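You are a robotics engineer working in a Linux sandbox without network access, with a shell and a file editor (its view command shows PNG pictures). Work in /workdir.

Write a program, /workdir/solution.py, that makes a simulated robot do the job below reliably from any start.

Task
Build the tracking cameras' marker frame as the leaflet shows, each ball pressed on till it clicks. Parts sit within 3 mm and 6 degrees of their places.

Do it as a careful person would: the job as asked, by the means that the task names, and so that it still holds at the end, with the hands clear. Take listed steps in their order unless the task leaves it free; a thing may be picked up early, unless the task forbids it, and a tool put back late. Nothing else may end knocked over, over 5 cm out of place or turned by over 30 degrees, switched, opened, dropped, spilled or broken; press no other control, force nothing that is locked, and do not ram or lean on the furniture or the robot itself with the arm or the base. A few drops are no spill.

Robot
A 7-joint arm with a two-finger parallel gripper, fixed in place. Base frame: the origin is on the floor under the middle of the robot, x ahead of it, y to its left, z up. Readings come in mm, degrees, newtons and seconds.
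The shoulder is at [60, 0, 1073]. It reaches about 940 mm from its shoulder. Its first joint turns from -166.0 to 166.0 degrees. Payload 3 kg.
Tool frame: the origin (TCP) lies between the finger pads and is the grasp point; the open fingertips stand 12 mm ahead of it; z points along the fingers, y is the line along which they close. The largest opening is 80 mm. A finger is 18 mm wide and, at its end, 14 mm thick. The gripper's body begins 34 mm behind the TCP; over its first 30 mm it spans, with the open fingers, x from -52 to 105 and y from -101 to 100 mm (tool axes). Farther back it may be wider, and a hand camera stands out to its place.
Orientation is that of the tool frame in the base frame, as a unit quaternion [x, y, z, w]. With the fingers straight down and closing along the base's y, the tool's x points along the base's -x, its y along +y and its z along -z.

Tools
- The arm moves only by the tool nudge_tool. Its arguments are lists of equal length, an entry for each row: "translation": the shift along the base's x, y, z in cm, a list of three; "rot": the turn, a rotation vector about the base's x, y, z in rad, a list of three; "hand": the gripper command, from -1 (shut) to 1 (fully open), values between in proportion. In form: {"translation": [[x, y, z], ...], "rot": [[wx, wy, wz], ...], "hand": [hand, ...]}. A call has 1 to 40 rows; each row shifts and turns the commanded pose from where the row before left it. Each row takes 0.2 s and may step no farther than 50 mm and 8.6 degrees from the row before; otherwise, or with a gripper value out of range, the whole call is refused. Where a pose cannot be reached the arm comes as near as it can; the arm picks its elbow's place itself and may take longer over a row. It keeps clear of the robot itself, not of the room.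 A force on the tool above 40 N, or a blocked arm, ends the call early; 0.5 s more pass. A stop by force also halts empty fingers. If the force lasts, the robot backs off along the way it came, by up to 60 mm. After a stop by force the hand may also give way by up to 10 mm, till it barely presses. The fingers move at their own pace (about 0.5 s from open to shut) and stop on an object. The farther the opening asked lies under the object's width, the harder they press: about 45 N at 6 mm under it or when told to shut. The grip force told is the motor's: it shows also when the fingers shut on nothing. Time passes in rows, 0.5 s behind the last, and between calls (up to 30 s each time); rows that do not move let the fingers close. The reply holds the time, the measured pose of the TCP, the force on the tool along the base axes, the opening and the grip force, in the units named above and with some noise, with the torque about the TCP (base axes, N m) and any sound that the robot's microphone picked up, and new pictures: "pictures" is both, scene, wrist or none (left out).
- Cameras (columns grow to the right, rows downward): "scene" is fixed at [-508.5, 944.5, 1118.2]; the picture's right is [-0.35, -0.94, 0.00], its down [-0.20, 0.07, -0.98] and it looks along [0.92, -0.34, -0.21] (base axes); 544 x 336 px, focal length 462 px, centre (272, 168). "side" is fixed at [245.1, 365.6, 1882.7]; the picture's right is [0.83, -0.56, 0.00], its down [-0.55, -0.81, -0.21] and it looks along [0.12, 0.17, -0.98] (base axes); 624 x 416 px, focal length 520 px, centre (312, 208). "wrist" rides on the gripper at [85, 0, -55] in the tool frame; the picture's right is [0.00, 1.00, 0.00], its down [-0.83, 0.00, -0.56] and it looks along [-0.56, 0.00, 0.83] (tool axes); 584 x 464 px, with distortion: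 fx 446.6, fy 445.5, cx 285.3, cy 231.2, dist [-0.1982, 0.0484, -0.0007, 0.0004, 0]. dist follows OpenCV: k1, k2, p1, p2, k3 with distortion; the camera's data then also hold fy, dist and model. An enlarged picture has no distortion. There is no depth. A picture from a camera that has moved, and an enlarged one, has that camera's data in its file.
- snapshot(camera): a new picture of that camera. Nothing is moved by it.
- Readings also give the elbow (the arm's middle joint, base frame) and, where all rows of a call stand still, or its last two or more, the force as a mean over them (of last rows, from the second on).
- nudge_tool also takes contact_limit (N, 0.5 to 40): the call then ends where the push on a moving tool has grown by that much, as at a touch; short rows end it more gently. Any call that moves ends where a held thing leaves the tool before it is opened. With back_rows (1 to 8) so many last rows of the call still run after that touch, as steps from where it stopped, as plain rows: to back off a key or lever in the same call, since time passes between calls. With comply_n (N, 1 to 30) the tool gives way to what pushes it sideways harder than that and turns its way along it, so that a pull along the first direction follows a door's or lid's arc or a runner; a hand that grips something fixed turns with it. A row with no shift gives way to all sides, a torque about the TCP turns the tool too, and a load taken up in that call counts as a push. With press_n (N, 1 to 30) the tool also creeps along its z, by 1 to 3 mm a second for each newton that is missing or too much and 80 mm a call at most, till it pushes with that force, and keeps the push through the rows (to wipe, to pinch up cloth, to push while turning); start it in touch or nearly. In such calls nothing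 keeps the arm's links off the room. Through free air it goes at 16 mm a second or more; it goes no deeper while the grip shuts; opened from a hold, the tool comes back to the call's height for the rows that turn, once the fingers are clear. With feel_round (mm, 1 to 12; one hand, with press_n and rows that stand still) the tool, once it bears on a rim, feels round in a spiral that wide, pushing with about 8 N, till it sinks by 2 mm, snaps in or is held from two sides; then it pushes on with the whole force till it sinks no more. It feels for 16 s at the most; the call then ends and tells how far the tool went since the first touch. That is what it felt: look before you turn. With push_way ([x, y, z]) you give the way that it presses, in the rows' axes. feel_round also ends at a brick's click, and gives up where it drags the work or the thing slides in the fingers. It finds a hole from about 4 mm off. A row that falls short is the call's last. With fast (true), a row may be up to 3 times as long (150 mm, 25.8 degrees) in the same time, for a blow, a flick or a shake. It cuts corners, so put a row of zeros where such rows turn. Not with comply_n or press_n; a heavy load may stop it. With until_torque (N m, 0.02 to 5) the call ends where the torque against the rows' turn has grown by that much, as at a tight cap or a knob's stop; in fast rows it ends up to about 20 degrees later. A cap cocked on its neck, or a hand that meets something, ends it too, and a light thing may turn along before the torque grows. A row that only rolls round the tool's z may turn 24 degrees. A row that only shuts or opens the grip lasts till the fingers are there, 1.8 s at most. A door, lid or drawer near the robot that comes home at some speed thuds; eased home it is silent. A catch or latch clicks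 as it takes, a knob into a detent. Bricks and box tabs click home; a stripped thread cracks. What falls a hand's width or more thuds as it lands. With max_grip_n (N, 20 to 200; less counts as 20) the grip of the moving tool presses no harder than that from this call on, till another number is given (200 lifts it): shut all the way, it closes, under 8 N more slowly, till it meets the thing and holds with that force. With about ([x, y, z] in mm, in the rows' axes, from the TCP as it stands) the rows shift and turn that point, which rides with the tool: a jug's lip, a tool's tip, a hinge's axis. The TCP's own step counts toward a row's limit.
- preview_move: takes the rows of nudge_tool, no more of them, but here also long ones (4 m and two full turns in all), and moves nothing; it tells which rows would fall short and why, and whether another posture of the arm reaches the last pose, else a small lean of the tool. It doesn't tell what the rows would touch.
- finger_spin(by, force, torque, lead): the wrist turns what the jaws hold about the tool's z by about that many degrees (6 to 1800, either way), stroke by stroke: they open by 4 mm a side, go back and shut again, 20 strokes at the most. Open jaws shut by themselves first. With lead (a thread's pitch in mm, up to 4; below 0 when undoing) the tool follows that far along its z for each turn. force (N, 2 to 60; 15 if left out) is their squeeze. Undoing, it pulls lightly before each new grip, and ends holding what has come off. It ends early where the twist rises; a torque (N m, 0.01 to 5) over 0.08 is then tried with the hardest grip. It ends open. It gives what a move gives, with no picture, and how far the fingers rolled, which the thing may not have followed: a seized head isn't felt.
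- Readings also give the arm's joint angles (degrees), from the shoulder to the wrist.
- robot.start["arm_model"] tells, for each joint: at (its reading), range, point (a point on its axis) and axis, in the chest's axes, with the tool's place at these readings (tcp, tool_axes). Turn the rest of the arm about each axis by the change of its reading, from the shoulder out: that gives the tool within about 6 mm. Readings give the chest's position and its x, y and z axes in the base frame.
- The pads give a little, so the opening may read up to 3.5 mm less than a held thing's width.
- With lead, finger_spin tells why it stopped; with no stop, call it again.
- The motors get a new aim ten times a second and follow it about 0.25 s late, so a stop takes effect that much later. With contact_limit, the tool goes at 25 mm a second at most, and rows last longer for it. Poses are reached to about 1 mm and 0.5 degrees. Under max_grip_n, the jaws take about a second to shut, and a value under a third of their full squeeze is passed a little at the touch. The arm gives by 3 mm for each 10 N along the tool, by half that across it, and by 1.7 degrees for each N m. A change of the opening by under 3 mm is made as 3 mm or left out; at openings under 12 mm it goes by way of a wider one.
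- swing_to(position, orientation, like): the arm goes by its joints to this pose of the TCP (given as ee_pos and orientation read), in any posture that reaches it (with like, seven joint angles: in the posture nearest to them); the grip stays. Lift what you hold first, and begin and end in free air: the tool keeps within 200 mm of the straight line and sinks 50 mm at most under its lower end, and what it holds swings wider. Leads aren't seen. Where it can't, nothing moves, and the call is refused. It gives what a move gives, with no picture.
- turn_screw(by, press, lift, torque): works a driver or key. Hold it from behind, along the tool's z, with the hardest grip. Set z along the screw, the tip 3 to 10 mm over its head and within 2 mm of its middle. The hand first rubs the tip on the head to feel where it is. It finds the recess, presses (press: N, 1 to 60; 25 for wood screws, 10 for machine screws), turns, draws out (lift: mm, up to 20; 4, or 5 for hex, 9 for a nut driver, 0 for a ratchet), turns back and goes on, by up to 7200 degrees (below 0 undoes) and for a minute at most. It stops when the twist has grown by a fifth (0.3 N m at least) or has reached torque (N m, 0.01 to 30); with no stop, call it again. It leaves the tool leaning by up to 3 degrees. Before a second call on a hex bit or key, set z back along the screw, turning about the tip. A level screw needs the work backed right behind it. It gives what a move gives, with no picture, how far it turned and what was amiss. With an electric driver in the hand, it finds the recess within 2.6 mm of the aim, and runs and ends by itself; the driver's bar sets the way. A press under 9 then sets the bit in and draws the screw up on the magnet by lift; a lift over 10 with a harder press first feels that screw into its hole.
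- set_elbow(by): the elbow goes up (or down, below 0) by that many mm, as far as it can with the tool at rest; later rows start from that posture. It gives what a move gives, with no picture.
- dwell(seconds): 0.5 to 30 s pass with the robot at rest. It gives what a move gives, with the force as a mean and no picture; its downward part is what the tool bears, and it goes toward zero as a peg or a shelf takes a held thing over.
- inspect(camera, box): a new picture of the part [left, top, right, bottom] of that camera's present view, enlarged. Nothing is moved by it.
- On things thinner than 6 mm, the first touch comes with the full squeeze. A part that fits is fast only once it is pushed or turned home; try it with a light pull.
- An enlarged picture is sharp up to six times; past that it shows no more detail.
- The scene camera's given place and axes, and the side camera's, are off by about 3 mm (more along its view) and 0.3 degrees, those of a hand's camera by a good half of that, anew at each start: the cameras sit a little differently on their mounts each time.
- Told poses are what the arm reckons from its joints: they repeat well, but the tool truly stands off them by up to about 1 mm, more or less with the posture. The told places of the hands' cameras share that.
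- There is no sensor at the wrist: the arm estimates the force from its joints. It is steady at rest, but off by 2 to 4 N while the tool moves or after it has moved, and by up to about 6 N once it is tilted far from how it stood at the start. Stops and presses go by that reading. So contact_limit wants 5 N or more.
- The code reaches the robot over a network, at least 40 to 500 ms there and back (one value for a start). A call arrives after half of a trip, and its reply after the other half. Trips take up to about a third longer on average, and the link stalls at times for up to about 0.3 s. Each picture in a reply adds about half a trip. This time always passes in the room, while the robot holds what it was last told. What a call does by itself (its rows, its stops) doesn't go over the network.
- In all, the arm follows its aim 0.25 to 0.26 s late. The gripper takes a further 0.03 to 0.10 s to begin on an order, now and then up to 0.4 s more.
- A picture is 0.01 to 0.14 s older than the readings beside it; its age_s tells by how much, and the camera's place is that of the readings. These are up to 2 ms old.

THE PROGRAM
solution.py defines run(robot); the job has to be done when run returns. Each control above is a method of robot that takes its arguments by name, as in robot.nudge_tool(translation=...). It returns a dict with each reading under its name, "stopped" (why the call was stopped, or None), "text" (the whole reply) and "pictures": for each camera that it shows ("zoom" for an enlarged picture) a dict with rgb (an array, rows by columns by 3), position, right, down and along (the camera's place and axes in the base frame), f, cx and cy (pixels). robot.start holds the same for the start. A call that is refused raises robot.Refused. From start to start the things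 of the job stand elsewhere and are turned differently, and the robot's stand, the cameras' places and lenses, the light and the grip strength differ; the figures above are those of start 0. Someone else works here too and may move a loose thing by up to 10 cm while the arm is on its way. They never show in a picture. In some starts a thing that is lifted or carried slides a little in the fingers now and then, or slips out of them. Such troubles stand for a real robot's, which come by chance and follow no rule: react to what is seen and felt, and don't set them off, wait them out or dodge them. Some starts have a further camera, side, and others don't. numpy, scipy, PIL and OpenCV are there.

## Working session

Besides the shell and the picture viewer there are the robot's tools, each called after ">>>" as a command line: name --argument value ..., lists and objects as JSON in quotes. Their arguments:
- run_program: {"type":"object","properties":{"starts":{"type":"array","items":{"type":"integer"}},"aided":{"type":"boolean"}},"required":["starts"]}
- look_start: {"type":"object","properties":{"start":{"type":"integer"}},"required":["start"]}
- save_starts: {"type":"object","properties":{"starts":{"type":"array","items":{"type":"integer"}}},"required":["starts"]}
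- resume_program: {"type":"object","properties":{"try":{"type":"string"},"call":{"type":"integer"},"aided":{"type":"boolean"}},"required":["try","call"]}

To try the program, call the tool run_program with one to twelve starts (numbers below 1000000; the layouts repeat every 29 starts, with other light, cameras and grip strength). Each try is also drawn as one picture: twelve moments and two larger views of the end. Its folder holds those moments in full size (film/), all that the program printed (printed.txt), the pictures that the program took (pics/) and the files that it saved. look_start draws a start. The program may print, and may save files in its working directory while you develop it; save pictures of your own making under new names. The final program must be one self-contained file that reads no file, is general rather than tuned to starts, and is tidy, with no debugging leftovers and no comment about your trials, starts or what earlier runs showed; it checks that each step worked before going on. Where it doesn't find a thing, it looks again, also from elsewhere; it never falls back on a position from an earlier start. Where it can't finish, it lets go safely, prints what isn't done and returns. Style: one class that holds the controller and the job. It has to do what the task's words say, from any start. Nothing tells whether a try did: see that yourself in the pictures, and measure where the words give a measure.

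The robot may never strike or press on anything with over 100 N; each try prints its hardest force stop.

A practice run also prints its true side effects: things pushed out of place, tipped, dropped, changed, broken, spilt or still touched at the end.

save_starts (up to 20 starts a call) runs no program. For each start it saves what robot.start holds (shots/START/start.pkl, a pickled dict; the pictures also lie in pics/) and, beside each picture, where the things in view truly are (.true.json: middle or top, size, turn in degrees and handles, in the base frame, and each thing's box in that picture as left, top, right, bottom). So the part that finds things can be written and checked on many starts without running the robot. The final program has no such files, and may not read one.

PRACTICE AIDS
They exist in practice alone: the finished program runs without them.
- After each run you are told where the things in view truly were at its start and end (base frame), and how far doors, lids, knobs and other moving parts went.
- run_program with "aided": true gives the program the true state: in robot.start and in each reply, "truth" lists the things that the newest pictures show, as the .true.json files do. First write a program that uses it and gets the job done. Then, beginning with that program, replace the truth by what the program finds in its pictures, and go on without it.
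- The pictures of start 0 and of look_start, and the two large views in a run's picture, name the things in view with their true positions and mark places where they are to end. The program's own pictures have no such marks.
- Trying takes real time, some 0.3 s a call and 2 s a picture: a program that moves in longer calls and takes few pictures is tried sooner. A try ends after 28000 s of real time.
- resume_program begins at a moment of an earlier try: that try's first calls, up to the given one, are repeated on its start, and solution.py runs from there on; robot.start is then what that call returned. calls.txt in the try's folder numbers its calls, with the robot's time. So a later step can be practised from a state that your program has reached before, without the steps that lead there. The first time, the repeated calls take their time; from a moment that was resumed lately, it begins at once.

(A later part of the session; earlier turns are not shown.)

```bash
cd /workdir && ls && cat build.sh && wc -l src/*.py && cat src/a_head.py
```

```text
__pycache__
build.sh
dev
mont.py
ov.py
pics
plan.py
runs
shots
solution.py
src
start0
tmp
#!/bin/bash
cd /workdir; cat src/[a-f]_*.py > solution.py
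[ "$1" = final ] || cat dev/hook.py >> solution.py
[ "$1" = drop ] && echo "FORCE = {${2:-*POST_LENGTH, BALLS[0]}}" >> solution.py
python -m py_compile solution.py && wc -l solution.py
  161 src/a_head.py
  219 src/b_vision.py
  242 src/c_survey.py
  110 src/d_kin.py
  125 src/e_parts.py
  736 src/f_job.py
 1593 total
"""Builds the tracking cameras' marker frame as its leaflet shows.

Lengths are in mm, angles in degrees; poses are 4 x 4 matrices in the base frame.
A part's origin lies on its underside: in the middle, or for an arm at the tip of
its dovetail, with x running to its hole.
"""
from collections import namedtuple

import cv2
import numpy as np
from scipy.ndimage import gaussian_filter1d, maximum_filter1d
from scipy.spatial import ConvexHull
from scipy.spatial.transform import Rotation

UP = np.array([0.0, 0.0, 1.0])
FLAT = np.array([1.0, 1.0, 0.0])

Piece = namedtuple("Piece", "points planes tone")
View = namedtuple("View", "image valid camera focal centre")


def unit(v):
    return v / np.linalg.norm(v, axis=-1, keepdims=True)


def dot(a, b):
    return (a * b).sum(-1, keepdims=True)


def wrap(angle):
    return (angle + 180.0) % 360.0 - 180.0


def heading(angle):
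    a = np.radians(angle)
    return np.stack([np.cos(a), np.sin(a), 0.0 * a], -1)


def make_pose(position=(0, 0, 0), turn=(0, 0, 0)):
    """A pose from a position and a rotation vector."""
    pose = np.eye(4)
    pose[:3, :3] = cv2.Rodrigues(np.radians(np.array(turn, float)))[0]
    pose[:3, 3] = position
    return pose


def level(position, yaw=0.0):
    return make_pose(position, (0, 0, yaw))


def hand_pose(position, yaw, tilt=0.0):
    """Fingers down, the camera towards yaw and raised by tilt."""
    return level(position, yaw) @ make_pose(turn=(180, 0, 0)) @ make_pose(turn=(0, tilt, 0))


def shifted(pose, shift):
    return make_pose(shift) @ pose


def place(pose, points):
    return np.asarray(points, float) @ pose[:3, :3].T + pose[:3, 3]


def yaw_of(pose):
    return np.degrees(np.arctan2(-pose[0, 1], pose[1, 1]))


def is_lying(pose):
    return pose[2, 2] < 0.8


def turn_between(a, b):
    return Rotation.from_matrix(b[:3, :3] @ a[:3, :3].T).as_rotvec(degrees=True)


def lattice(*axes):
    return np.stack(np.meshgrid(*axes, indexing="ij"), -1).reshape(-1, len(axes)).astype(float)


def solid(points, tone=None):
    planes = np.unique(ConvexHull(points).equations.round(4), axis=0)
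    return Piece(np.asarray(points, float), planes, tone)


def ring(radius, height, x=0.0, y=0.0):
    return radius * heading(np.arange(0, 360, 7.5)) + [x, y, height]


def turned(profile, tone=None):
    return solid(np.vstack([ring(radius, height) for radius, height in profile]), tone)


def bar(sections, height, tone, bevel=0.3):
    """A bevelled bar along x, from its sections (x, half width) at both ends."""
    (x0, w0), (x1, w1) = sections
    return solid([(x, side * w, z)
                  for z, cut in ((0, bevel), (bevel, 0), (height - bevel, 0), (height, bevel))
                  for x, w in ((x0 + cut, w0 - cut), (x1 - cut, w1 - cut))
                  for side in (-1, 1)], tone)


def mark(radius, x, y, height, tone):
    return Piece(ring(radius, height, x, y), None, tone)


THICKNESS = 20.0
HOLDER_HEIGHT = 22.0
SPIGOT = 16.0
STUD = 6.0
BALL_CENTRE = 18.5
ARM_LENGTH = {"red arm": 166.0, "green arm": 126.0}
POST_LENGTH = {"blue post": 117.0, "green post": 87.0, "red post": 62.0}
BALLS = ("first ball", "second ball", "third ball")
HOLE_FROM_END = 14.0


def arm_model(name):
    length, tone = ARM_LENGTH[name], name.split()[0]
    return [bar([(0, 12.0), (17, 6.7)], THICKNESS, tone), bar([(17, 13), (length, 13)], THICKNESS, tone),
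            mark(6.4, length - HOLE_FROM_END, 0, THICKNESS, "not " + tone)]


def post_model(name):
    top = POST_LENGTH[name] - STUD
    return [turned([(8.4, SPIGOT - 0.3), (8.4, top - 1), (7.4, top)], name.split()[0]),
            turned([(6, 0), (6, SPIGOT)]), turned([(3, top), (3, top + STUD)])]


def ball_model():
    profile = [(12.5 * np.cos(a), BALL_CENTRE + 12.5 * np.sin(a)) for a in np.radians(np.arange(-85, 90, 10))]
    return [turned(profile, "grey"), turned([(7.2, 0), (7.2, 8.5)], "dark")]


MODELS = {
    "block": [bar([(-40, 40), (40, 40)], THICKNESS, "dark"), mark(6.4, 0, 0, THICKNESS, "hole"),
              mark(6, 28, -25, THICKNESS, "red"), mark(6, -25, 28, THICKNESS, "green")],
    "holder": [bar([(-80, 55), (80, 55)], HOLDER_HEIGHT, "wood"), mark(6.4, 55, 30, HOLDER_HEIGHT, "hole")],
    "leaflet": [solid(lattice((-210, 210), (0, 310), (-3, 0)))],
    **{name: arm_model(name) for name in ARM_LENGTH},
    **{name: post_model(name) for name in POST_LENGTH},
    **{name: ball_model() for name in BALLS},
}

# Weights of R, G and B that come out higher on a piece than around it.
TONES = {"red": (1, -0.5, -0.5), "green": (-0.5, 1, -0.5), "blue": (-0.5, -0.5, 1),
         "wood": (1, 0, -1), "dark": (-0.25, -0.25, -0.25), "hole": (-0.33, -0.33, -0.33)}
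TONES.update({"not " + tone: tuple(-w for w in weights) for tone, weights in TONES.items()})

FINGER = np.vstack([lattice((-9.5, 9.5), (0, 14), (-9, 12)), lattice((-11, 11), (16, 27), (-34, -26))])

BOUNDS = {name: np.array([f(np.vstack([piece.points for piece in pieces]), 0) for f in (np.min, np.max)])
          for name, pieces in MODELS.items()}


def middle_of(name, pose):
    return place(pose, BOUNDS[name].mean(0))


def corners_of(name, pose):
    return place(pose, lattice(*BOUNDS[name].T))
```

```bash
cd /workdir && cat src/b_vision.py src/c_survey.py
```

```text
def level_frame(name, pose):
    return level(middle_of(name, pose), yaw_of(pose))


def resting(name, height, lying=False):
    """A part's pose as it stands, or lies on its side, on a surface at a height."""
    pose = make_pose(turn=(0, lying * (79 if name in BALLS else 90), 0))
    bottom = min(place(pose, piece.points)[:, 2].min() for piece in MODELS[name])
    return shifted(pose, height * UP - bottom * UP - middle_of(name, pose) * FLAT * lying)


def project(view, points, camera=None):
    """The pixels and depths of points."""
    camera = view.camera if camera is None else camera
    local = (points - camera[:3, 3]) @ camera[:3, :3]
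    depth = np.maximum(local[..., 2], 1.0)
    return local[..., :2] / depth[..., None] * view.focal + view.centre, depth


def sample(image, pixels):
    pixels = pixels.astype(np.float32)
    return cv2.remap(image, pixels[..., 0], pixels[..., 1], cv2.INTER_LINEAR)


def entry(piece, pose, eye, points, margin):
    """How far beyond each point its line of sight enters the piece; inf where it misses."""
    inverse = np.linalg.inv(pose)
    eye, points = place(inverse, eye), place(inverse, points)
    rate = unit(points - eye) @ piece.planes[:, :3].T
    crossing = (margin - piece.planes[:, 3] - points @ piece.planes[:, :3].T) / np.where(rate == 0, 1e-9, rate)
    enter = np.where(rate < 0, crossing, -np.inf).max(1)
    leave = np.where(rate >= 0, crossing, np.inf).min(1)
    return np.where(enter < leave, enter, np.inf)


def outline(view, piece, pose):
    """Evenly spaced points of a piece's silhouette, with their outward normals in the picture."""
    pixels, depth = project(view, place(pose, piece.points))
    if depth.min() < 20:
        return np.zeros((0, 3)), np.zeros((0, 2))
    hull = cv2.convexHull(pixels.astype(np.float32), returnPoints=False).ravel()
    hull = np.append(hull, hull[0])
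    sides = np.diff(pixels[hull], axis=0)
    lengths = np.linalg.norm(sides, axis=1) + 1e-9
    ends = np.cumsum(lengths)
    stops = np.arange(0.5, ends[-1], max(2.5, 1.2 * view.focal / depth.mean()))
    side = np.searchsorted(ends, stops)
    back = ((ends[side] - stops) / lengths[side])[:, None]
    points = piece.points[hull[side]] * back + piece.points[hull[side + 1]] * (1 - back)
    normals = sides[side, ::-1] * [1, -1] / lengths[side, None]
    return points, normals * np.sign(dot(normals, pixels[hull[side]] - pixels.mean(0)))


def contours(view, name, pose, others):
    """The edges of a part that a view should show: (tone, points in the part, normals)."""
    eye = view.camera[:3, 3]
    found = []
    for piece in MODELS[name]:
        tone = piece.tone or ("grey" if is_lying(pose) else None)
        if tone is None or (piece.planes is None and pose[:3, 2] @ unit(eye - pose[:3, 3]) < 0.3):
            continue
        points, normals = outline(view, piece, pose)
        if not len(points):
            continue
        spots = place(pose, points)
        keep = sample(view.valid, project(view, spots)[0][None])[0] > 0.99
        if not keep.any():
            continue
        for other, other_pose in {**others, name: pose}.items():
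            if np.linalg.norm(middle_of(other, other_pose) - spots.mean(0)) > 260:
                continue
            for cover in MODELS[other]:
                if cover.planes is None or cover is piece or (other == name and piece.planes is None):
                    continue
                beyond = entry(cover, other_pose, eye, spots, 0.8)
                keep &= np.isinf(beyond) if cover.tone == tone != "dark" else beyond > -3
        if keep.any():
            found.append((tone, points[keep], normals[keep]))
    return found


def outline_size(view, name, pose, others):
    return sum(len(points) for _, points, _ in contours(view, name, pose, others))


def contrast(tone, step):
    """How well a colour step from outside to inside suits a tone; any step suits grey."""
    return np.linalg.norm(step, axis=-1) / 2 if tone == "grey" else step @ np.array(TONES[tone])


def find_edges(view, tone, spots, normals, reach):
    """The strongest fall of a tone along each normal: its offset in pixels and its height."""
    pixels, depth = project(view, spots)
    span = int(np.clip(reach * view.focal / depth.mean(), 2.5, 40) * 2)
    steps = np.arange(-span - 3, span + 4) / 2
    lines = pixels[:, None] + steps[None, :, None] * normals[:, None]
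    across = normals[:, None, ::-1] * [1, -1]
    profile = sum(sample(view.image, lines + k * across) for k in (-1.5, 0, 1.5)) / 3
    fall = contrast(tone, profile[:, :-4] - profile[:, 4:])
    best = np.argmax(fall[:, 1:-1], axis=1) + 1
    before, peak, after = (fall[np.arange(len(fall)), best + k] for k in (-1, 0, 1))
    fine = np.clip((after - before) / (2 * np.maximum(2 * peak - before - after, 1e-6)), -0.5, 0.5)
    return steps[best + 2] + fine / 2, np.where(peak >= np.maximum(before, after), peak, 0.0)


def search(name, pose, views, others, reach, turn):
    """The level shift and turn of a part that lays its outline best on the pictures' edges."""
    step = reach / 7
    moves = lattice(np.arange(-7, 8) * step, np.arange(-7, 8) * step, np.linspace(-turn, turn, 7 if turn else 1))
    middle = middle_of(name, pose)
    score = -1e-3 * np.linalg.norm(moves, axis=1)
    for view in views:
        scale = view.focal / project(view, middle)[1]
        blur = max(0.6 * step * scale, 0.7)
        image = cv2.GaussianBlur(view.image, (0, 0), blur)
        for tone, points, normals in contours(view, name, pose, others):
            spots = place(pose, points)
            swing = np.cross(UP, spots - middle) * np.radians(moves[:, 2])[:, None, None]
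            pixels = project(view, spots + swing + (moves * FLAT)[:, None])[0]
            fall = contrast(tone, sample(image, pixels - blur * normals) - sample(image, pixels + blur * normals))
            score += (np.tanh(fall / 0.12) * sample(view.valid, pixels)).sum(1)
    move = moves[np.argmax(score)]
    return level(middle + move * FLAT, move[2]) @ shifted(pose, -middle)


def fit(name, pose, views, others, slack, reach=2.0, pivot=None, camera_slack=(0,) * 6):
    """Fits a part's outline to the edges in the views.

    slack tells how far the pose may be off along and about the axes of the pivot (if none is
    given, level ones in the part's middle), camera_slack the same for the camera's mount. Gives
    the pose, the share of the outline that the pictures bear out, and the mount's correction.
    """
    spread = np.array([*slack, *camera_slack], float)
    free = np.flatnonzero(spread)
    pivot = level_frame(name, pose) if pivot is None else pivot
    on_pivot = np.linalg.inv(pivot) @ pose

    def state(x):
        x = x * spread
        return pivot @ make_pose(x[:3], x[3:6]) @ on_pivot, make_pose(x[6:9], x[9:])

    def misses(x):
        part, mount = state(x)
        return np.concatenate([(dot(project(view, place(part, points), view.camera @ mount)[0], normals)[:, 0]
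                                - seen) * size for view, points, normals, seen, size in matches])

    x = np.zeros(12)
    for span in (reach, 0.6 * reach, 1.0, 0.7):
        part, mount = state(x)
        matches, heights, grain = [], [], []
        for view in views:
            moved = view._replace(camera=view.camera @ mount)
            for tone, points, normals in contours(moved, name, part, others):
                pixels, depth = project(moved, place(part, points))
                offset, height = find_edges(moved, tone, place(part, points), normals, span)
                matches.append((view, points, normals, dot(pixels, normals)[:, 0] + offset, depth / view.focal))
                heights.append(height)
                grain.append(np.maximum(0.5 * depth / view.focal, 0.15))
        if sum(map(len, heights)) < 8:
            return pose, 0.0, np.eye(4)
        heights, grain = np.concatenate(heights), np.concatenate(grain)
        trust = np.clip((heights - 0.02) / 0.06, 0, 1)
        for width in np.array([1.0, 0.5, 0.3, 0.2, 0.2]) * span:
            miss = misses(x)
            weight = trust / (1 + (miss / np.maximum(width, grain)) ** 2) ** 2 / (2 * grain) ** 2
            slopes = np.stack([(misses(x + 1e-3 * np.eye(12)[k]) - miss) / 1e-3 for k in free], 1)
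            x[free] -= np.linalg.solve(slopes.T * weight @ slopes + np.eye(len(free)),
                                       slopes.T @ (weight * miss) + x[free])
    part, mount = state(x)
    return part, float(np.mean((np.abs(misses(x)) < 2.5 * grain) & (heights > 0.03))), mount


def undistorted(picture):
    """A picture as a pinhole camera would take it: image, valid pixels, focal length, centre."""
    image = picture["rgb"].astype(np.float32)
    valid = np.zeros(image.shape[:2], np.float32)
    valid[3:-3, 3:-3] = 1
    focal, centre = picture["f"], np.array([picture["cx"], picture["cy"]])
    if "dist" in picture:
        lens = np.array([[focal, 0, centre[0]], [0, picture["fy"], centre[1]], [0, 0, 1]])
        centre = centre + [40, 25]
        pinhole = np.array([[focal, 0, centre[0]], [0, focal, centre[1]], [0, 0, 1]])
        size = (image.shape[1] + 80, image.shape[0] + 50)
        maps = cv2.initUndistortRectifyMap(lens, np.array(picture["dist"], float), None, pinhole, size, cv2.CV_32FC1)
        image = cv2.remap(image, *maps, cv2.INTER_CUBIC, borderMode=cv2.BORDER_REPLICATE)
        valid = cv2.remap(valid, *maps, cv2.INTER_NEAREST)
    return image, valid, focal, centre


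def without(view, points, margin):
    """The view with the hull of some points, and a margin round it, left out."""
    pixels, depth = project(view, points)
    hull = cv2.convexHull(np.clip(pixels, -8000, 8000).astype(np.int32))
    valid = cv2.fillConvexPoly(view.valid.copy(), hull, 0)
    width = int(np.clip(2 * margin * view.focal / np.median(depth), 1, 200))
    return view._replace(valid=cv2.polylines(valid, [hull], True, 0, width))


def camera_pose(picture):
    pose = make_pose(picture["position"])
    axes = np.column_stack([picture["right"], picture["down"], picture["along"]])
    pose[:3, :3] = Rotation.from_matrix(axes).as_matrix()
    return pose


def table_colour(pictures):
    pixels = np.vstack([picture["rgb"][:330:4, ::4].reshape(-1, 3) for picture in pictures]).astype(np.float32)
    return np.median(pixels[pixels.sum(1) >= np.percentile(pixels.sum(1), 70)], 0)


def make_view(picture, tool, opening, white, mount):
    """A wrist picture, balanced so that the table is white, with the fingers left out."""
    image, valid, focal, centre = undistorted(picture)
    view = View(cv2.GaussianBlur(image / white, (0, 0), 0.6), valid, camera_pose(picture) @ mount, focal, centre)
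    for side in (1, -1):
        view = without(view, place(tool, (FINGER + [0, opening / 2, 0]) * [1, side, 1]), 2.5)
    return view


CELL = 3.0
CLASSES = ("red", "green", "blue", "wood", "dark")

# Coloured patches of the leaflet's drawing "from above", by their corners.
LEAFLET_PRINT = {"red": ((112, 38), (188, 50)), "green": ((84, 66), (96, 118)), "dark": ((71, 25), (109, 63))}

Chart = namedtuple("Chart", "origin cells")


def classify(image):
    """How red, green, blue, wooden and dark each pixel is, from 0 to 1."""
    red, green, blue = cv2.split(image)
    top = np.maximum(image.max(2), 0.15)
    return np.clip(np.dstack([
        (red - green - 1.2 * np.maximum(green - blue, 0)) / top * 5 - 0.3,
        (green - np.maximum(red, blue)) / top * 7 - 0.3,
        (blue - np.maximum(red, green)) / top * 6 - 0.5,
        np.minimum(red - green, green - blue) / top * 8 - 0.6,
        (0.8 - top) * 4 - 3 * (top - image.min(2)) / top]), 0, 1)


def shows_colour(view, name, pose):
    """Whether a view shows a post's own colour where the post is thought to be."""
    pixels = project(view, place(pose, np.outer(np.linspace(SPIGOT, POST_LENGTH[name] - STUD, 9), UP) + ring(7, 0)[::6, None]))[0]
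    return classify(sample(view.image, pixels))[..., CLASSES.index(name.split()[0])].mean() > 0.15


def from_above(view, image, origin, shape, height, cell=CELL):
    """An image laid out on a level grid, and where the view holds it."""
    x, y = np.meshgrid(*(origin[k] + cell * np.arange(shape[1 - k], dtype=np.float32) for k in (0, 1)))
    pixels = project(view, np.dstack([x, y, np.full_like(x, height)]))[0]
    return sample(image, pixels), sample(view.valid, pixels) > 0.99


def covered_area(views, height, cell=CELL):
    """Origin and shape of a grid that holds what the views look at."""
    spots = []
    for view in views:
        eye, along = view.camera[:3, 3], view.camera[:3, 2]
        distance = (height - eye[2]) / along[2]
        spots += [(eye + along * distance)[:2] + side * 0.62 * distance for side in (-1, 1)]
    origin = np.min(spots, 0)
    return origin, tuple(((np.max(spots, 0) - origin) / cell).astype(int)[::-1])


def find_table_height(views):
    """The height at which the coloured parts fall together in neighbouring views."""
    colours = [classify(view.image)[..., :4].sum(2) for view in views]
    details = [cv2.GaussianBlur(c, (0, 0), 2.5) - cv2.GaussianBlur(c, (0, 0), 8) for c in colours]
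    heights = np.arange(560.0, 980.0, 6.0)
    agreement = np.zeros(len(heights))
    for k in range(len(views) - 1):
        area = covered_area(views[k:k + 1], heights.mean(), 6.0)
        for n, height in enumerate(heights):
            (a, seen_a), (b, seen_b) = (from_above(views[i], details[i], *area, height, 6.0) for i in (k, k + 1))
            agreement[n] += (a * b)[seen_a & seen_b].sum()
    best = int(np.clip(np.argmax(agreement), 1, len(heights) - 2))
    curve = np.polyfit(heights[best - 1:best + 2], agreement[best - 1:best + 2], 2)
    return -curve[1] / (2 * curve[0]) - THICKNESS


def triangulate(views):
    """Points of print and texture that neighbouring views share."""
    sift, matcher = cv2.SIFT_create(contrastThreshold=0.025), cv2.BFMatcher()
    features = [sift.detectAndCompute(np.clip(view.image.mean(2) * 190, 0, 255).astype(np.uint8),
                                      view.valid.astype(np.uint8)) for view in views]
    found = [np.zeros((0, 3))]
    for k in range(len(views) - 1):
        (keys_a, codes_a), (keys_b, codes_b) = features[k:k + 2]
        if min(len(keys_a), len(keys_b)) < 2:
            continue
        pairs = np.array([[keys_a[m.queryIdx].pt, keys_b[m.trainIdx].pt] for m, second in
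                          matcher.knnMatch(codes_a, codes_b, k=2) if m.distance < 0.85 * second.distance])
        if not len(pairs):
            continue
        eyes = [view.camera[:3, 3] for view in views[k:k + 2]]
        rays = [unit(np.column_stack([(pairs[:, i] - view.centre) / view.focal, np.ones(len(pairs))]))
                @ view.camera[:3, :3].T for i, view in enumerate(views[k:k + 2])]
        normal = np.cross(*rays)
        lengths = dot(np.cross(eyes[1] - eyes[0], rays[1]), normal) / dot(normal, normal)
        meet = (np.abs(unit(normal) @ (eyes[1] - eyes[0])) < 3.0) & (lengths[:, 0] > 150)
        found.append((eyes[0] + rays[0] * lengths)[meet])
    return np.vstack(found)


def find_leaflet(views, table):
    """The leaflet's pose, from the leaning plane that most raised points lie in, or None."""
    points = triangulate(views)
    points = points[(points[:, 2] > table + 32) & (points[:, 2] < table + 290)]
    if len(points) < 15:
        return None
    a, b, c = points[np.random.default_rng(0).integers(len(points), size=(3, 1500))]
    normals = unit(np.cross(b - a, c - a) + 1e-6)
    near = np.abs(normals @ points.T - dot(normals, a)) < 6
    near[(np.abs(normals[:, 2]) > 0.7) | (np.abs(normals[:, 2]) < 0.3)] = False
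    points = points[near[np.argmax(near.sum(1))]]
    if len(points) < 15:
        return None
    apart = np.linalg.norm(points[:, None] - points, axis=2)
    points = points[(apart < 45).sum(1) >= min(4, (apart < 45).sum(1).max())]
    middle = points.mean(0)
    normal = np.linalg.svd(points - middle, full_matrices=False)[2][2]
    normal *= np.sign(normal[2])
    along = unit(np.cross(UP, normal))
    rise = np.cross(normal, along)
    foot = middle + rise * (table - middle[2]) / rise[2]
    pose = make_pose(foot)
    pose[:3, :3] = np.column_stack([along, rise, normal])
    shifts = lattice(np.arange(-300, 300, 3), np.arange(-20, 21, 4), [0])
    score = 0
    for tone, corners in LEAFLET_PRINT.items():
        spots = place(pose, shifts[:, None] + lattice(*np.linspace(*corners, 6).T, [0]))
        pixels = [project(view, spots)[0] for view in views]
        seen = np.array([sample(view.valid, p) for view, p in zip(views, pixels)])
        shown = np.array([sample(classify(view.image), p)[..., CLASSES.index(tone)] for view, p in zip(views, pixels)])
        score = score + ((seen * shown).sum(0) / (seen.sum(0) + 0.1)).mean(1) / len(LEAFLET_PRINT)
    return shifted(pose, along * shifts[np.argmax(score), 0]) if score.max() > 0.5 else None


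def stamp(mask, origin, points, value=1):
    """Fills the ground plan of some points into a grid."""
    hull = cv2.convexHull(((points[:, :2] - origin) / CELL * 8).astype(np.int32))
    return cv2.fillConvexPoly(mask, hull, value, shift=3)


def grown(mask, distance):
    return cv2.distanceTransform((mask == 0).astype(np.uint8), cv2.DIST_L2, 5) * CELL <= distance


def peaks(scores, origin, least, count):
    """The places and cells of the highest peaks of a grid."""
    for _ in range(count):
        row, column = np.unravel_index(np.argmax(scores), scores.shape)
        if scores[row, column] > least:
            yield np.array([*(origin + CELL * np.array([column, row])), 0]), (row, column)
        cv2.circle(scores, (int(column), int(row)), int(24 / CELL), -9.0, -1)


def guesses(name, rest, views, classes):
    """Likely poses of a part that lies as in the pose rest, from its colours seen from above."""
    pieces = [piece for piece in MODELS[name] if piece.tone in CLASSES]
    tones = {piece.tone for piece in pieces}
    body = place(rest, pieces[0].points)
    standing = np.ptp(body[:, 2]) > 30
    height = body[:, 2].mean() if standing else body[:, 2].max()
    origin, shape = covered_area(views, height)
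    layers = [from_above(view, image, origin, shape, height) for view, image in zip(views, classes)]
    mosaic = sum(image * seen[..., None] for image, seen in layers) / (sum(seen for _, seen in layers)[..., None] + 0.1)
    mosaic = mosaic.astype(np.float32)
    middle = middle_of(name, rest) * FLAT
    half = int(np.linalg.norm((corners_of(name, rest) - middle)[:, :2], axis=1).max() / CELL) + 7
    best, best_yaw = np.full(shape, -9.0), np.zeros(shape)
    for yaw in np.arange(0, 1 if standing else 360 if len(tones) > 1 else 180, 7.5):
        pose = level((0, 0, 0), yaw) @ shifted(rest, -middle)
        score = np.zeros(shape)
        for tone in tones:
            inside = np.zeros((2 * half + 1,) * 2, np.uint8)
            for piece in pieces:
                if piece.tone == tone:
                    stamp(inside, -half * CELL, place(pose, piece.points))
            around = grown(inside, 16) & ~grown(inside, 5)
            kernel = inside / inside.sum() - around / around.sum()
            score += cv2.filter2D(mosaic[..., CLASSES.index(tone)], -1, kernel) / len(tones)
        best_yaw[score > best] = yaw
        best = np.maximum(best, score)
    return [level(spot, best_yaw[cell] + flip) @ shifted(rest, -middle)
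            for spot, cell in peaks(best, origin, 0.15, 3) for flip in ((0,) if standing else (0, 180))]


def roundness(views, origin, shape, height):
    """How much lighter each cell of a level grid is than a ring of a ball's size round it."""
    score, count = np.zeros((2, *shape))
    for view in views:
        light = cv2.GaussianBlur(view.image.min(2), (0, 0), 1.0)
        falls = np.tanh([(from_above(view, light, origin + 4 * way, shape, height)[0]
                          - from_above(view, light, origin + 12.5 * way, shape, height)[0]) / 0.1
                         for way in heading(np.arange(0, 360, 30))[:, :2]])
        seen = from_above(view, light, origin, shape, height)[1]
        score, count = score + seen * (falls.mean(0) - falls.std(0) / 2), count + seen
    return score / (count + 0.2)


def find_ball(name, views, table, others):
    """A ball that lies anywhere on the table or on a flat part, as it would stand there, or None."""
    for other in filter(is_round, others):
        views = [without(view, corners_of(other, others[other]), 1) for view in views]
    origin, shape = covered_area(views, table)
    raised = np.zeros(shape, np.uint8)
    for other in {"holder", "block", *ARM_LENGTH} & others.keys():
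        stamp(raised, origin, corners_of(other, others[other]))
    score = np.where(raised, *(roundness(views, origin, shape, table + 15 + rise) for rise in (HOLDER_HEIGHT, 0)))
    for spot, cell in peaks(score, origin, 0.62, 1):
        return make_pose(spot + (table + HOLDER_HEIGHT * raised[cell]) * UP)
    return None


def attitude_of_ball(name, standing, view, others):
    """A ball's pose: on its side where a view from above shows its dark collar beside it."""
    lying = levels(lattice(*standing[:2, 3:], np.arange(0, 360, 5)), standing[2, 3]) @ resting(name, 0, True)
    lying[:, :2, 3] = standing[:2, 3] - BALL_CENTRE * lying[:, :2, 2]
    spots = place_all(lying, lattice([0], (-6, -3, 0, 3, 6), (1.5, 3.5)))
    colours = sample(view.image, project(view, spots)[0])
    dark = np.clip((0.65 - colours.max(2)) * 4, 0, 1) * (colours.min(2) > 0.6 * colours.max(2))
    for other in {"block"} & others.keys():
        dark *= (np.abs(place(np.linalg.inv(others[other]), spots)[..., :2]) > BOUNDS[other][1, :2] + 1).any(2)
    darkness = gaussian_filter1d(dark.mean(1), 2, mode="wrap")
    return lying[np.argmax(darkness)] if darkness.max() > 0.5 else standing


def leanings(name, pose):
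    """A long part as it lies flat, and as it would with either end or both on another part."""
    frame, pitch = level_frame(name, pose), np.degrees(np.arctan(1.3 * THICKNESS / np.ptp(BOUNDS[name], axis=0).max()))
    return [frame @ make_pose(rise * THICKNESS * UP, (0, side * pitch, 0)) @ np.linalg.inv(frame) @ pose
            for rise, side in ((0, 0), (0.6, 1), (0.6, -1), (1, 0))]


def find_ground(views, table, parts):
    """The bare table and what loose parts cover of it, as a chart of the distance to its border."""
    origin, shape = covered_area(views, table)
    roughness = np.full(shape, np.inf)
    for view in views:
        smooth = np.log(cv2.GaussianBlur(view.image, (0, 0), 1.2) + 0.1)
        slope = np.hypot(*(cv2.Sobel(smooth, -1, k, 1 - k) / 8 for k in (0, 1))).max(2)
        slope, seen = from_above(view, cv2.dilate(slope, np.ones((5, 5))), origin, shape, table)
        roughness = np.minimum(roughness, np.where(seen, slope, np.inf))
    taken, fixed = np.zeros((2, *shape), np.uint8)
    for name, pose in parts.items():
        stamp(fixed if name in ("holder", "leaflet") else taken, origin, corners_of(name, pose))
    labels = cv2.connectedComponents((~grown(roughness > 0.022, 8)).astype(np.uint8))[1]
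    votes = np.bincount(labels[grown(taken, 70)], minlength=2)
    ground = grown(labels == np.argmax(votes[1:]) + 1, 9)
    hidden = ~grown(~grown(ground | grown(taken, 4), 35), 35) & grown(taken, 45)
    free = (ground | hidden) & (fixed == 0)
    return Chart(origin, cv2.distanceTransform(free.astype(np.uint8), cv2.DIST_L2, 5) * CELL)


def lookup(chart, points):
    index = np.rint((points[..., :2] - chart.origin) / CELL).astype(int)
    inside = ((index >= 0) & (index < chart.cells.shape[::-1])).all(-1)
    return np.where(inside, chart.cells[index[..., 1] * inside, index[..., 0] * inside], 0.0)
```

```bash
cd /workdir && cat src/d_kin.py src/e_parts.py
```

```text
UPPER_ARM, FOREARM, ELBOW_OFFSET, WRIST_OFFSET, HAND_LENGTH = 316.0, 384.0, 82.5, 88.0, 207.0
JOINT_LOW = np.array([-100.0, -94.0, -150.0, 30.0, -150.0, 12.0, -198.0])
JOINT_HIGH = np.array([100.0, 94.0, 150.0, 165.0, 150.0, 165.0, 108.0])
WRIST_LINK = np.array([[(40.0, -95.0, -265.0), (142.0, 95.0, -158.0)]])
SWIVELS = np.array([0.0, -20.0, 20.0, -38.0, 38.0, -55.0, 55.0])


def joint_angles(tools, shoulder, swivels):
    """The joint angles for each tool pose and each swivel of the elbow, and the reach to spare."""
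    def angle(a, b, axis):
        return np.arctan2(dot(np.cross(a, b), axis), dot(a, b))

    upper, lower = np.hypot(UPPER_ARM, ELBOW_OFFSET), np.hypot(FOREARM, ELBOW_OFFSET)
    crank = np.arctan2(ELBOW_OFFSET, [UPPER_ARM, FOREARM])
    swivels = np.radians(swivels)[:, None]
    x, z = tools[:, None, :3, 0], tools[:, None, :3, 2]
    flange = tools[:, None, :3, 3] - HAND_LENGTH * z - shoulder
    offset = unit(flange * FLAT - dot(flange * FLAT, z) * z)
    for _ in range(10):
        wrist = flange - WRIST_OFFSET * offset
        span = np.sqrt(dot(wrist, wrist))
        out = wrist / span
        lift = unit(UP - out[..., 2:] * out)
        lift = lift * np.cos(swivels) + np.cross(out, lift) * np.sin(swivels)
        bend = np.arccos(np.clip((span ** 2 - upper ** 2 - lower ** 2) / (2 * upper * lower), -1, 1))
        rise = np.arctan2(lower * np.sin(bend), upper + lower * np.cos(bend)) + crank[0]
        elbow = bend + crank.sum()
        forearm = out * np.cos(rise - elbow) + lift * np.sin(rise - elbow)
        wanted = unit(forearm - dot(forearm, z) * z)
        settled = np.linalg.norm(wanted - offset, axis=-1) < 0.03
        offset = unit(offset + wanted + 1e-9)
    arm, hinge = out * np.cos(rise) + lift * np.sin(rise), np.cross(lift, out)
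    ahead = np.where(dot(arm * FLAT, out) < 0, -1.0, 1.0)
    base = np.arctan2(ahead * arm[..., 1:2], ahead * arm[..., :1])
    joints = np.degrees(np.concatenate([
        base, ahead * np.arccos(arm[..., 2:]), angle(heading(np.degrees(base[..., 0]) + 90), hinge, arm), elbow,
        angle(hinge, np.cross(forearm, z), forearm), np.arccos(dot(forearm, z)), angle(-offset, x, z)], -1))
    joints[..., 6] = wrap(joints[..., 6] + 45) - 45
    return joints, np.where(settled, upper + lower - span[..., 0], -1.0)


def postures(tools, shoulder, swivels=SWIVELS):
    """The easiest posture for each tool pose, and its strain: inf where there is none."""
    joints, spare = joint_angles(np.reshape(tools, (-1, 4, 4)), shoulder, swivels)
    room = np.minimum(joints - JOINT_LOW, JOINT_HIGH - joints)
    strain = ((swivels / 45) ** 2 + (np.maximum(1 - room[..., 5:] / 20, 0) ** 2).sum(-1)
              + 1.5 * np.maximum(1 - spare / 45, 0) ** 2)
    strain = np.where((room.min(-1) > 0) & (spare > 5), strain, np.inf)
    return joints[np.arange(len(joints)), strain.argmin(1)], strain.min(1)


def tool_poses(joints, model, chest):
    """The tool's poses for rows of joint angles."""
    poses = np.tile(make_pose(chest), (len(joints), 1, 1))
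    for axis, point, turns in zip(model["axis"], np.array(model["point"]), (joints - model["at"]).T):
        link = np.tile(np.eye(4), (len(joints), 1, 1))
        link[:, :3, :3] = Rotation.from_rotvec(np.outer(turns, unit(np.array(axis))), degrees=True).as_matrix()
        link[:, :3, 3] = point - link[:, :3, :3] @ point
        poses = poses @ link
    tool = make_pose(model["tcp"])
    tool[:3, :3] = Rotation.from_matrix(np.transpose(model["tool_axes"])).as_matrix()
    return poses @ tool


def between(a, b, step):
    """At most 40 poses that lead straight from a to b."""
    shift, turn = b[:3, 3] - a[:3, 3], turn_between(a, b)
    count = min(int(max(np.linalg.norm(shift) / step, np.linalg.norm(turn) / min(step / 2, 7.5))) + 1, 40)
    return [make_pose(a[:3, 3] + t * shift, t * turn) @ shifted(a, -a[:3, 3]) for t in np.arange(1, count + 1) / count]


def hand_boxes(opening):
    """Boxes round the fingers, the gripper, its camera and the wrist, in the tool frame."""
    half = opening / 2
    return np.array([
        [(-9.5, half, -9), (9.5, half + 14.5, 12)], [(-9.5, -half - 14.5, -9), (9.5, -half, 12)],
        [(-11, half + 2, -34), (11, half + 27, -9)], [(-11, -half - 27, -34), (11, -half - 2, -9)],
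        [(-24, -102, -65), (24, 102, -34)], [(-31, -102, -110), (31, 102, -65)], [(-53, -19, -85), (-24, 19, -44)],
        [(74, -26, -86), (111, 26, -50)], [(31, -15, -100), (80, 15, -70)], [(-48, -93, -260), (48, 85, -110)]])


def cloud(name):
    """Points on and in a part, for telling what touches it."""
    spacing = 20 if name == "leaflet" else 11
    return lattice(*(np.linspace(low, high, int((high - low) / spacing) + 2) for low, high in BOUNDS[name].T))


CLOUDS = {name: cloud(name) for name in MODELS}


def gaps(frames, boxes, points):
    """For each frame, the distance from its boxes to the nearest of the points."""
    nearest = np.full(len(frames), np.inf)
    middle = points.mean(0)
    reach = np.linalg.norm(np.abs(boxes).max(1), axis=1).max() + np.linalg.norm(points - middle, axis=1).max() + 40
    close = np.flatnonzero(np.linalg.norm(frames[:, :3, 3] - middle, axis=1) < reach)
    for rows in np.array_split(close, len(close) // 300 + 1):
        local = ((points - frames[rows, None, :3, 3]) @ frames[rows, :3, :3]).astype(np.float32)
        for low, high in boxes.astype(np.float32):
            outside = np.maximum(np.maximum(low - local, local - high), 0)
            nearest[rows] = np.minimum(nearest[rows], np.einsum("npk,npk->np", outside, outside).min(1, initial=np.inf))
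    return np.sqrt(nearest)


def lowest(frames, boxes):
    """For each frame, the height of the lowest corner of its boxes."""
    corners = np.vstack([lattice(*box.T) for box in boxes])
    return (frames[:, 2, :3] @ corners.T).min(1) + frames[:, 2, 3]



Kind = namedtuple("Kind", "width opening depth")
Plan = namedtuple("Plan", "cost grip way")

# Each part with the one that carries it, in the leaflet's order.
BASES = {"red arm": "block", "green arm": "block",
         "blue post": "block", "green post": "green arm", "red post": "red arm",
         **dict(zip(BALLS, POST_LENGTH))}
SEATS = {"red arm": level((24.3, 0, 0)), "green arm": level((0, 24.3, 0), 90),
         **{post: level((ARM_LENGTH.get(BASES[post], HOLE_FROM_END) - HOLE_FROM_END, 0, THICKNESS - SPIGOT))
            for post in POST_LENGTH},
         **{ball: level((0, 0, POST_LENGTH[BASES[ball]] - STUD)) for ball in BALLS}}
HOLDER_SLOTS = {"post": [(x, y, HOLDER_HEIGHT - SPIGOT) for x in (-55, 0, 55) for y in (-30, 30)],
                "ball": [(x, y, HOLDER_HEIGHT) for x in (-55, 0, 55) for y in (-30, 30)]}
HOLDER_SPOTS = [*lattice((-67, -27, 0, 27, 67), (-45, 45), [HOLDER_HEIGHT]), *lattice((-67, 67), [0], [HOLDER_HEIGHT])]

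KINDS = {"block": Kind(width=46, opening=62, depth=0), "arm": Kind(width=26, opening=44, depth=THICKNESS),
         "post": Kind(width=17, opening=32, depth=SPIGOT), "ball": Kind(width=23, opening=40, depth=STUD)}
MARGINS = {"leaflet": 14.0, "red post": 7.0}
BLOCKED = 6.0
CLEARANCE = 26.0

# Where a part is tried beside the aim, one after the other, till it goes in.
OFFSETS = [(0, 0), (0, 0), (0.7, 0), (0.3, 0.5), (0.3, -0.5), (-0.7, 0), (1.4, 0), (0.5, 1.0), (0.5, -1.0),
           (-0.6, 0.7), (-0.6, -0.7), (-1.4, 0), (2.1, 0)]


def kind_of(name):
    return name.split()[-1]


def is_round(name):
    return kind_of(name) in ("post", "ball")


def play_of(name, pose):
    """How far a part's turn on the table is sought beside the expected one."""
    return 0 if is_round(name) and not is_lying(pose) else 20 if name in BALLS else 4


def opening_for(name):
    return KINDS[kind_of(name)].opening


def footprint(name):
    return CLOUDS[name][CLOUDS[name][:, 2] == 0][::2]


def place_all(poses, points):
    return points @ np.swapaxes(poses[..., :3, :3], -1, -2) + poses[..., None, :3, 3]


def levels(rows, height):
    """Level poses from rows of x, y and yaw."""
    poses = np.tile(level((0, 0, height)), (len(rows), 1, 1))
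    poses[:, :2, 3], poses[:, :3, 0], poses[:, :3, 1] = rows[:, :2], heading(rows[:, 2]), heading(rows[:, 2] + 90)
    return poses


def slide_way(start, goal, count):
    first = np.array([*start[:2, 3], yaw_of(start)])
    change = np.array([*(goal - start)[:2, 3], wrap(yaw_of(goal) - first[2])])
    return levels(np.linspace(first, first + change, count), start[2, 3])


def spun(name, pose):
    """The poses of a part that cannot be told from the given one."""
    return pose @ levels(lattice([0], [0], np.arange(0, 360, 360 if play_of(name, pose) else 15)), 0)


def grips_of(name, lying=False, anyhow=False):
    """The tool's poses on a part, and their costs. Unless anyhow, they suit fitting it or standing it up."""
    if name == "block":
        options = [(hand_pose(36 * heading(45) + 15 * UP, yaw, tilt), tilt / 30) for yaw in (45, 225) for tilt in (0, 18)]
    elif name in ARM_LENGTH:
        stations = np.linspace(32, ARM_LENGTH[name] - 16, 6) if anyhow else (42, 54, 66)
        options = [(hand_pose((x, 0, 16), yaw, tilt), abs(x - 60) / 60 + abs(tilt - 10) / 40)
                   for x in stations for yaw in (180, 0)[:1 + anyhow] for tilt in (-10, 0, 10, 22)]
    elif lying:
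        rest, top = resting(name, 0, True), BOUNDS[name][1, 2]
        stations = [BALL_CENTRE] if name in BALLS else np.linspace(top - 16, 24 if anyhow else top * 0.65, 4)
        asides = (-5, 0, 5) if name in BALLS and anyhow else [0]
        yaws = range(0, 360, 10 if name in BALLS else 180) if anyhow else [0]
        options = [(np.linalg.inv(rest) @ hand_pose(place(rest, z * UP) * FLAT + aside * heading(yaw) + 17 * UP, yaw, tilt),
                    (stations[0] - z) / 150 + abs(aside) / 8 + abs(np.sin(np.radians(yaw))) + abs(tilt + 21 - 31 * anyhow) / 30)
                   for z in stations for aside in asides for yaw in yaws
                   for tilt in ((-22, -5, 10, 27, 42) if anyhow else (-27, -21, -14, -6, 2))]
    else:
        height = POST_LENGTH[name] - 20 if name in POST_LENGTH else BALL_CENTRE + 0.5
        options = [(hand_pose((0, 0, height), 0, tilt), abs(tilt - 10) / 25) for tilt in (0, 10, 20, 30)]
    return tuple(map(np.array, zip(*options)))


def presses_of(name, pose, bearing):
    """The poses of the shut fingers on the back of an arm or of a lying post, in its frame, and their costs."""
    length = np.ptp(BOUNDS[name], axis=0).max()
    if name in ARM_LENGTH:
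        options = [((station * length, 0, THICKNESS), bearing + turn, tilt, 3 * abs(station - 0.5))
                   for station, turn, tilt in lattice((0.25, 0.5, 0.75), (-25, -5, 15), (20, 35))]
    else:
        options = [((-8.4, aside, station * length), yaw_of(pose) + turn, tilt, 3 * abs(station - 0.55) + abs(aside) / 5)
                   for station, aside, turn, tilt in lattice((0.35, 0.55, 0.75), (-5, 0, 5), range(0, 360, 30), (0, 18, 38))
                   if tilt == 0 or abs(heading(turn)[0]) > 0.8]
    tools = [hand_pose(place(pose, spot), yaw, tilt) @ make_pose((8, 0, -11) if tilt else (0, 0, -12))
             for spot, yaw, tilt, _ in options]
    return np.linalg.inv(pose) @ tools, np.array([option[-1] for option in options])


def clouds_of(parts, *left_out):
    return {name: place(pose, CLOUDS[name]) for name, pose in parts.items() if name not in left_out}


def completed(parts):
    """The parts as they will stand once the frame is built on the block."""
    parts = dict(parts)
    for name, base in BASES.items():
        parts[name] = parts[base] @ SEATS[name]
    return parts


def swept(frames, boxes):
    """Points that fill the boxes in all of the frames."""
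    points = np.vstack([lattice(*(np.linspace(a, b, int((b - a) / 15) + 2) for a, b in box.T)) for box in boxes])
    return np.unique(np.rint(np.vstack([place(frame, points) for frame in frames]) / 12), axis=0) * 12
```

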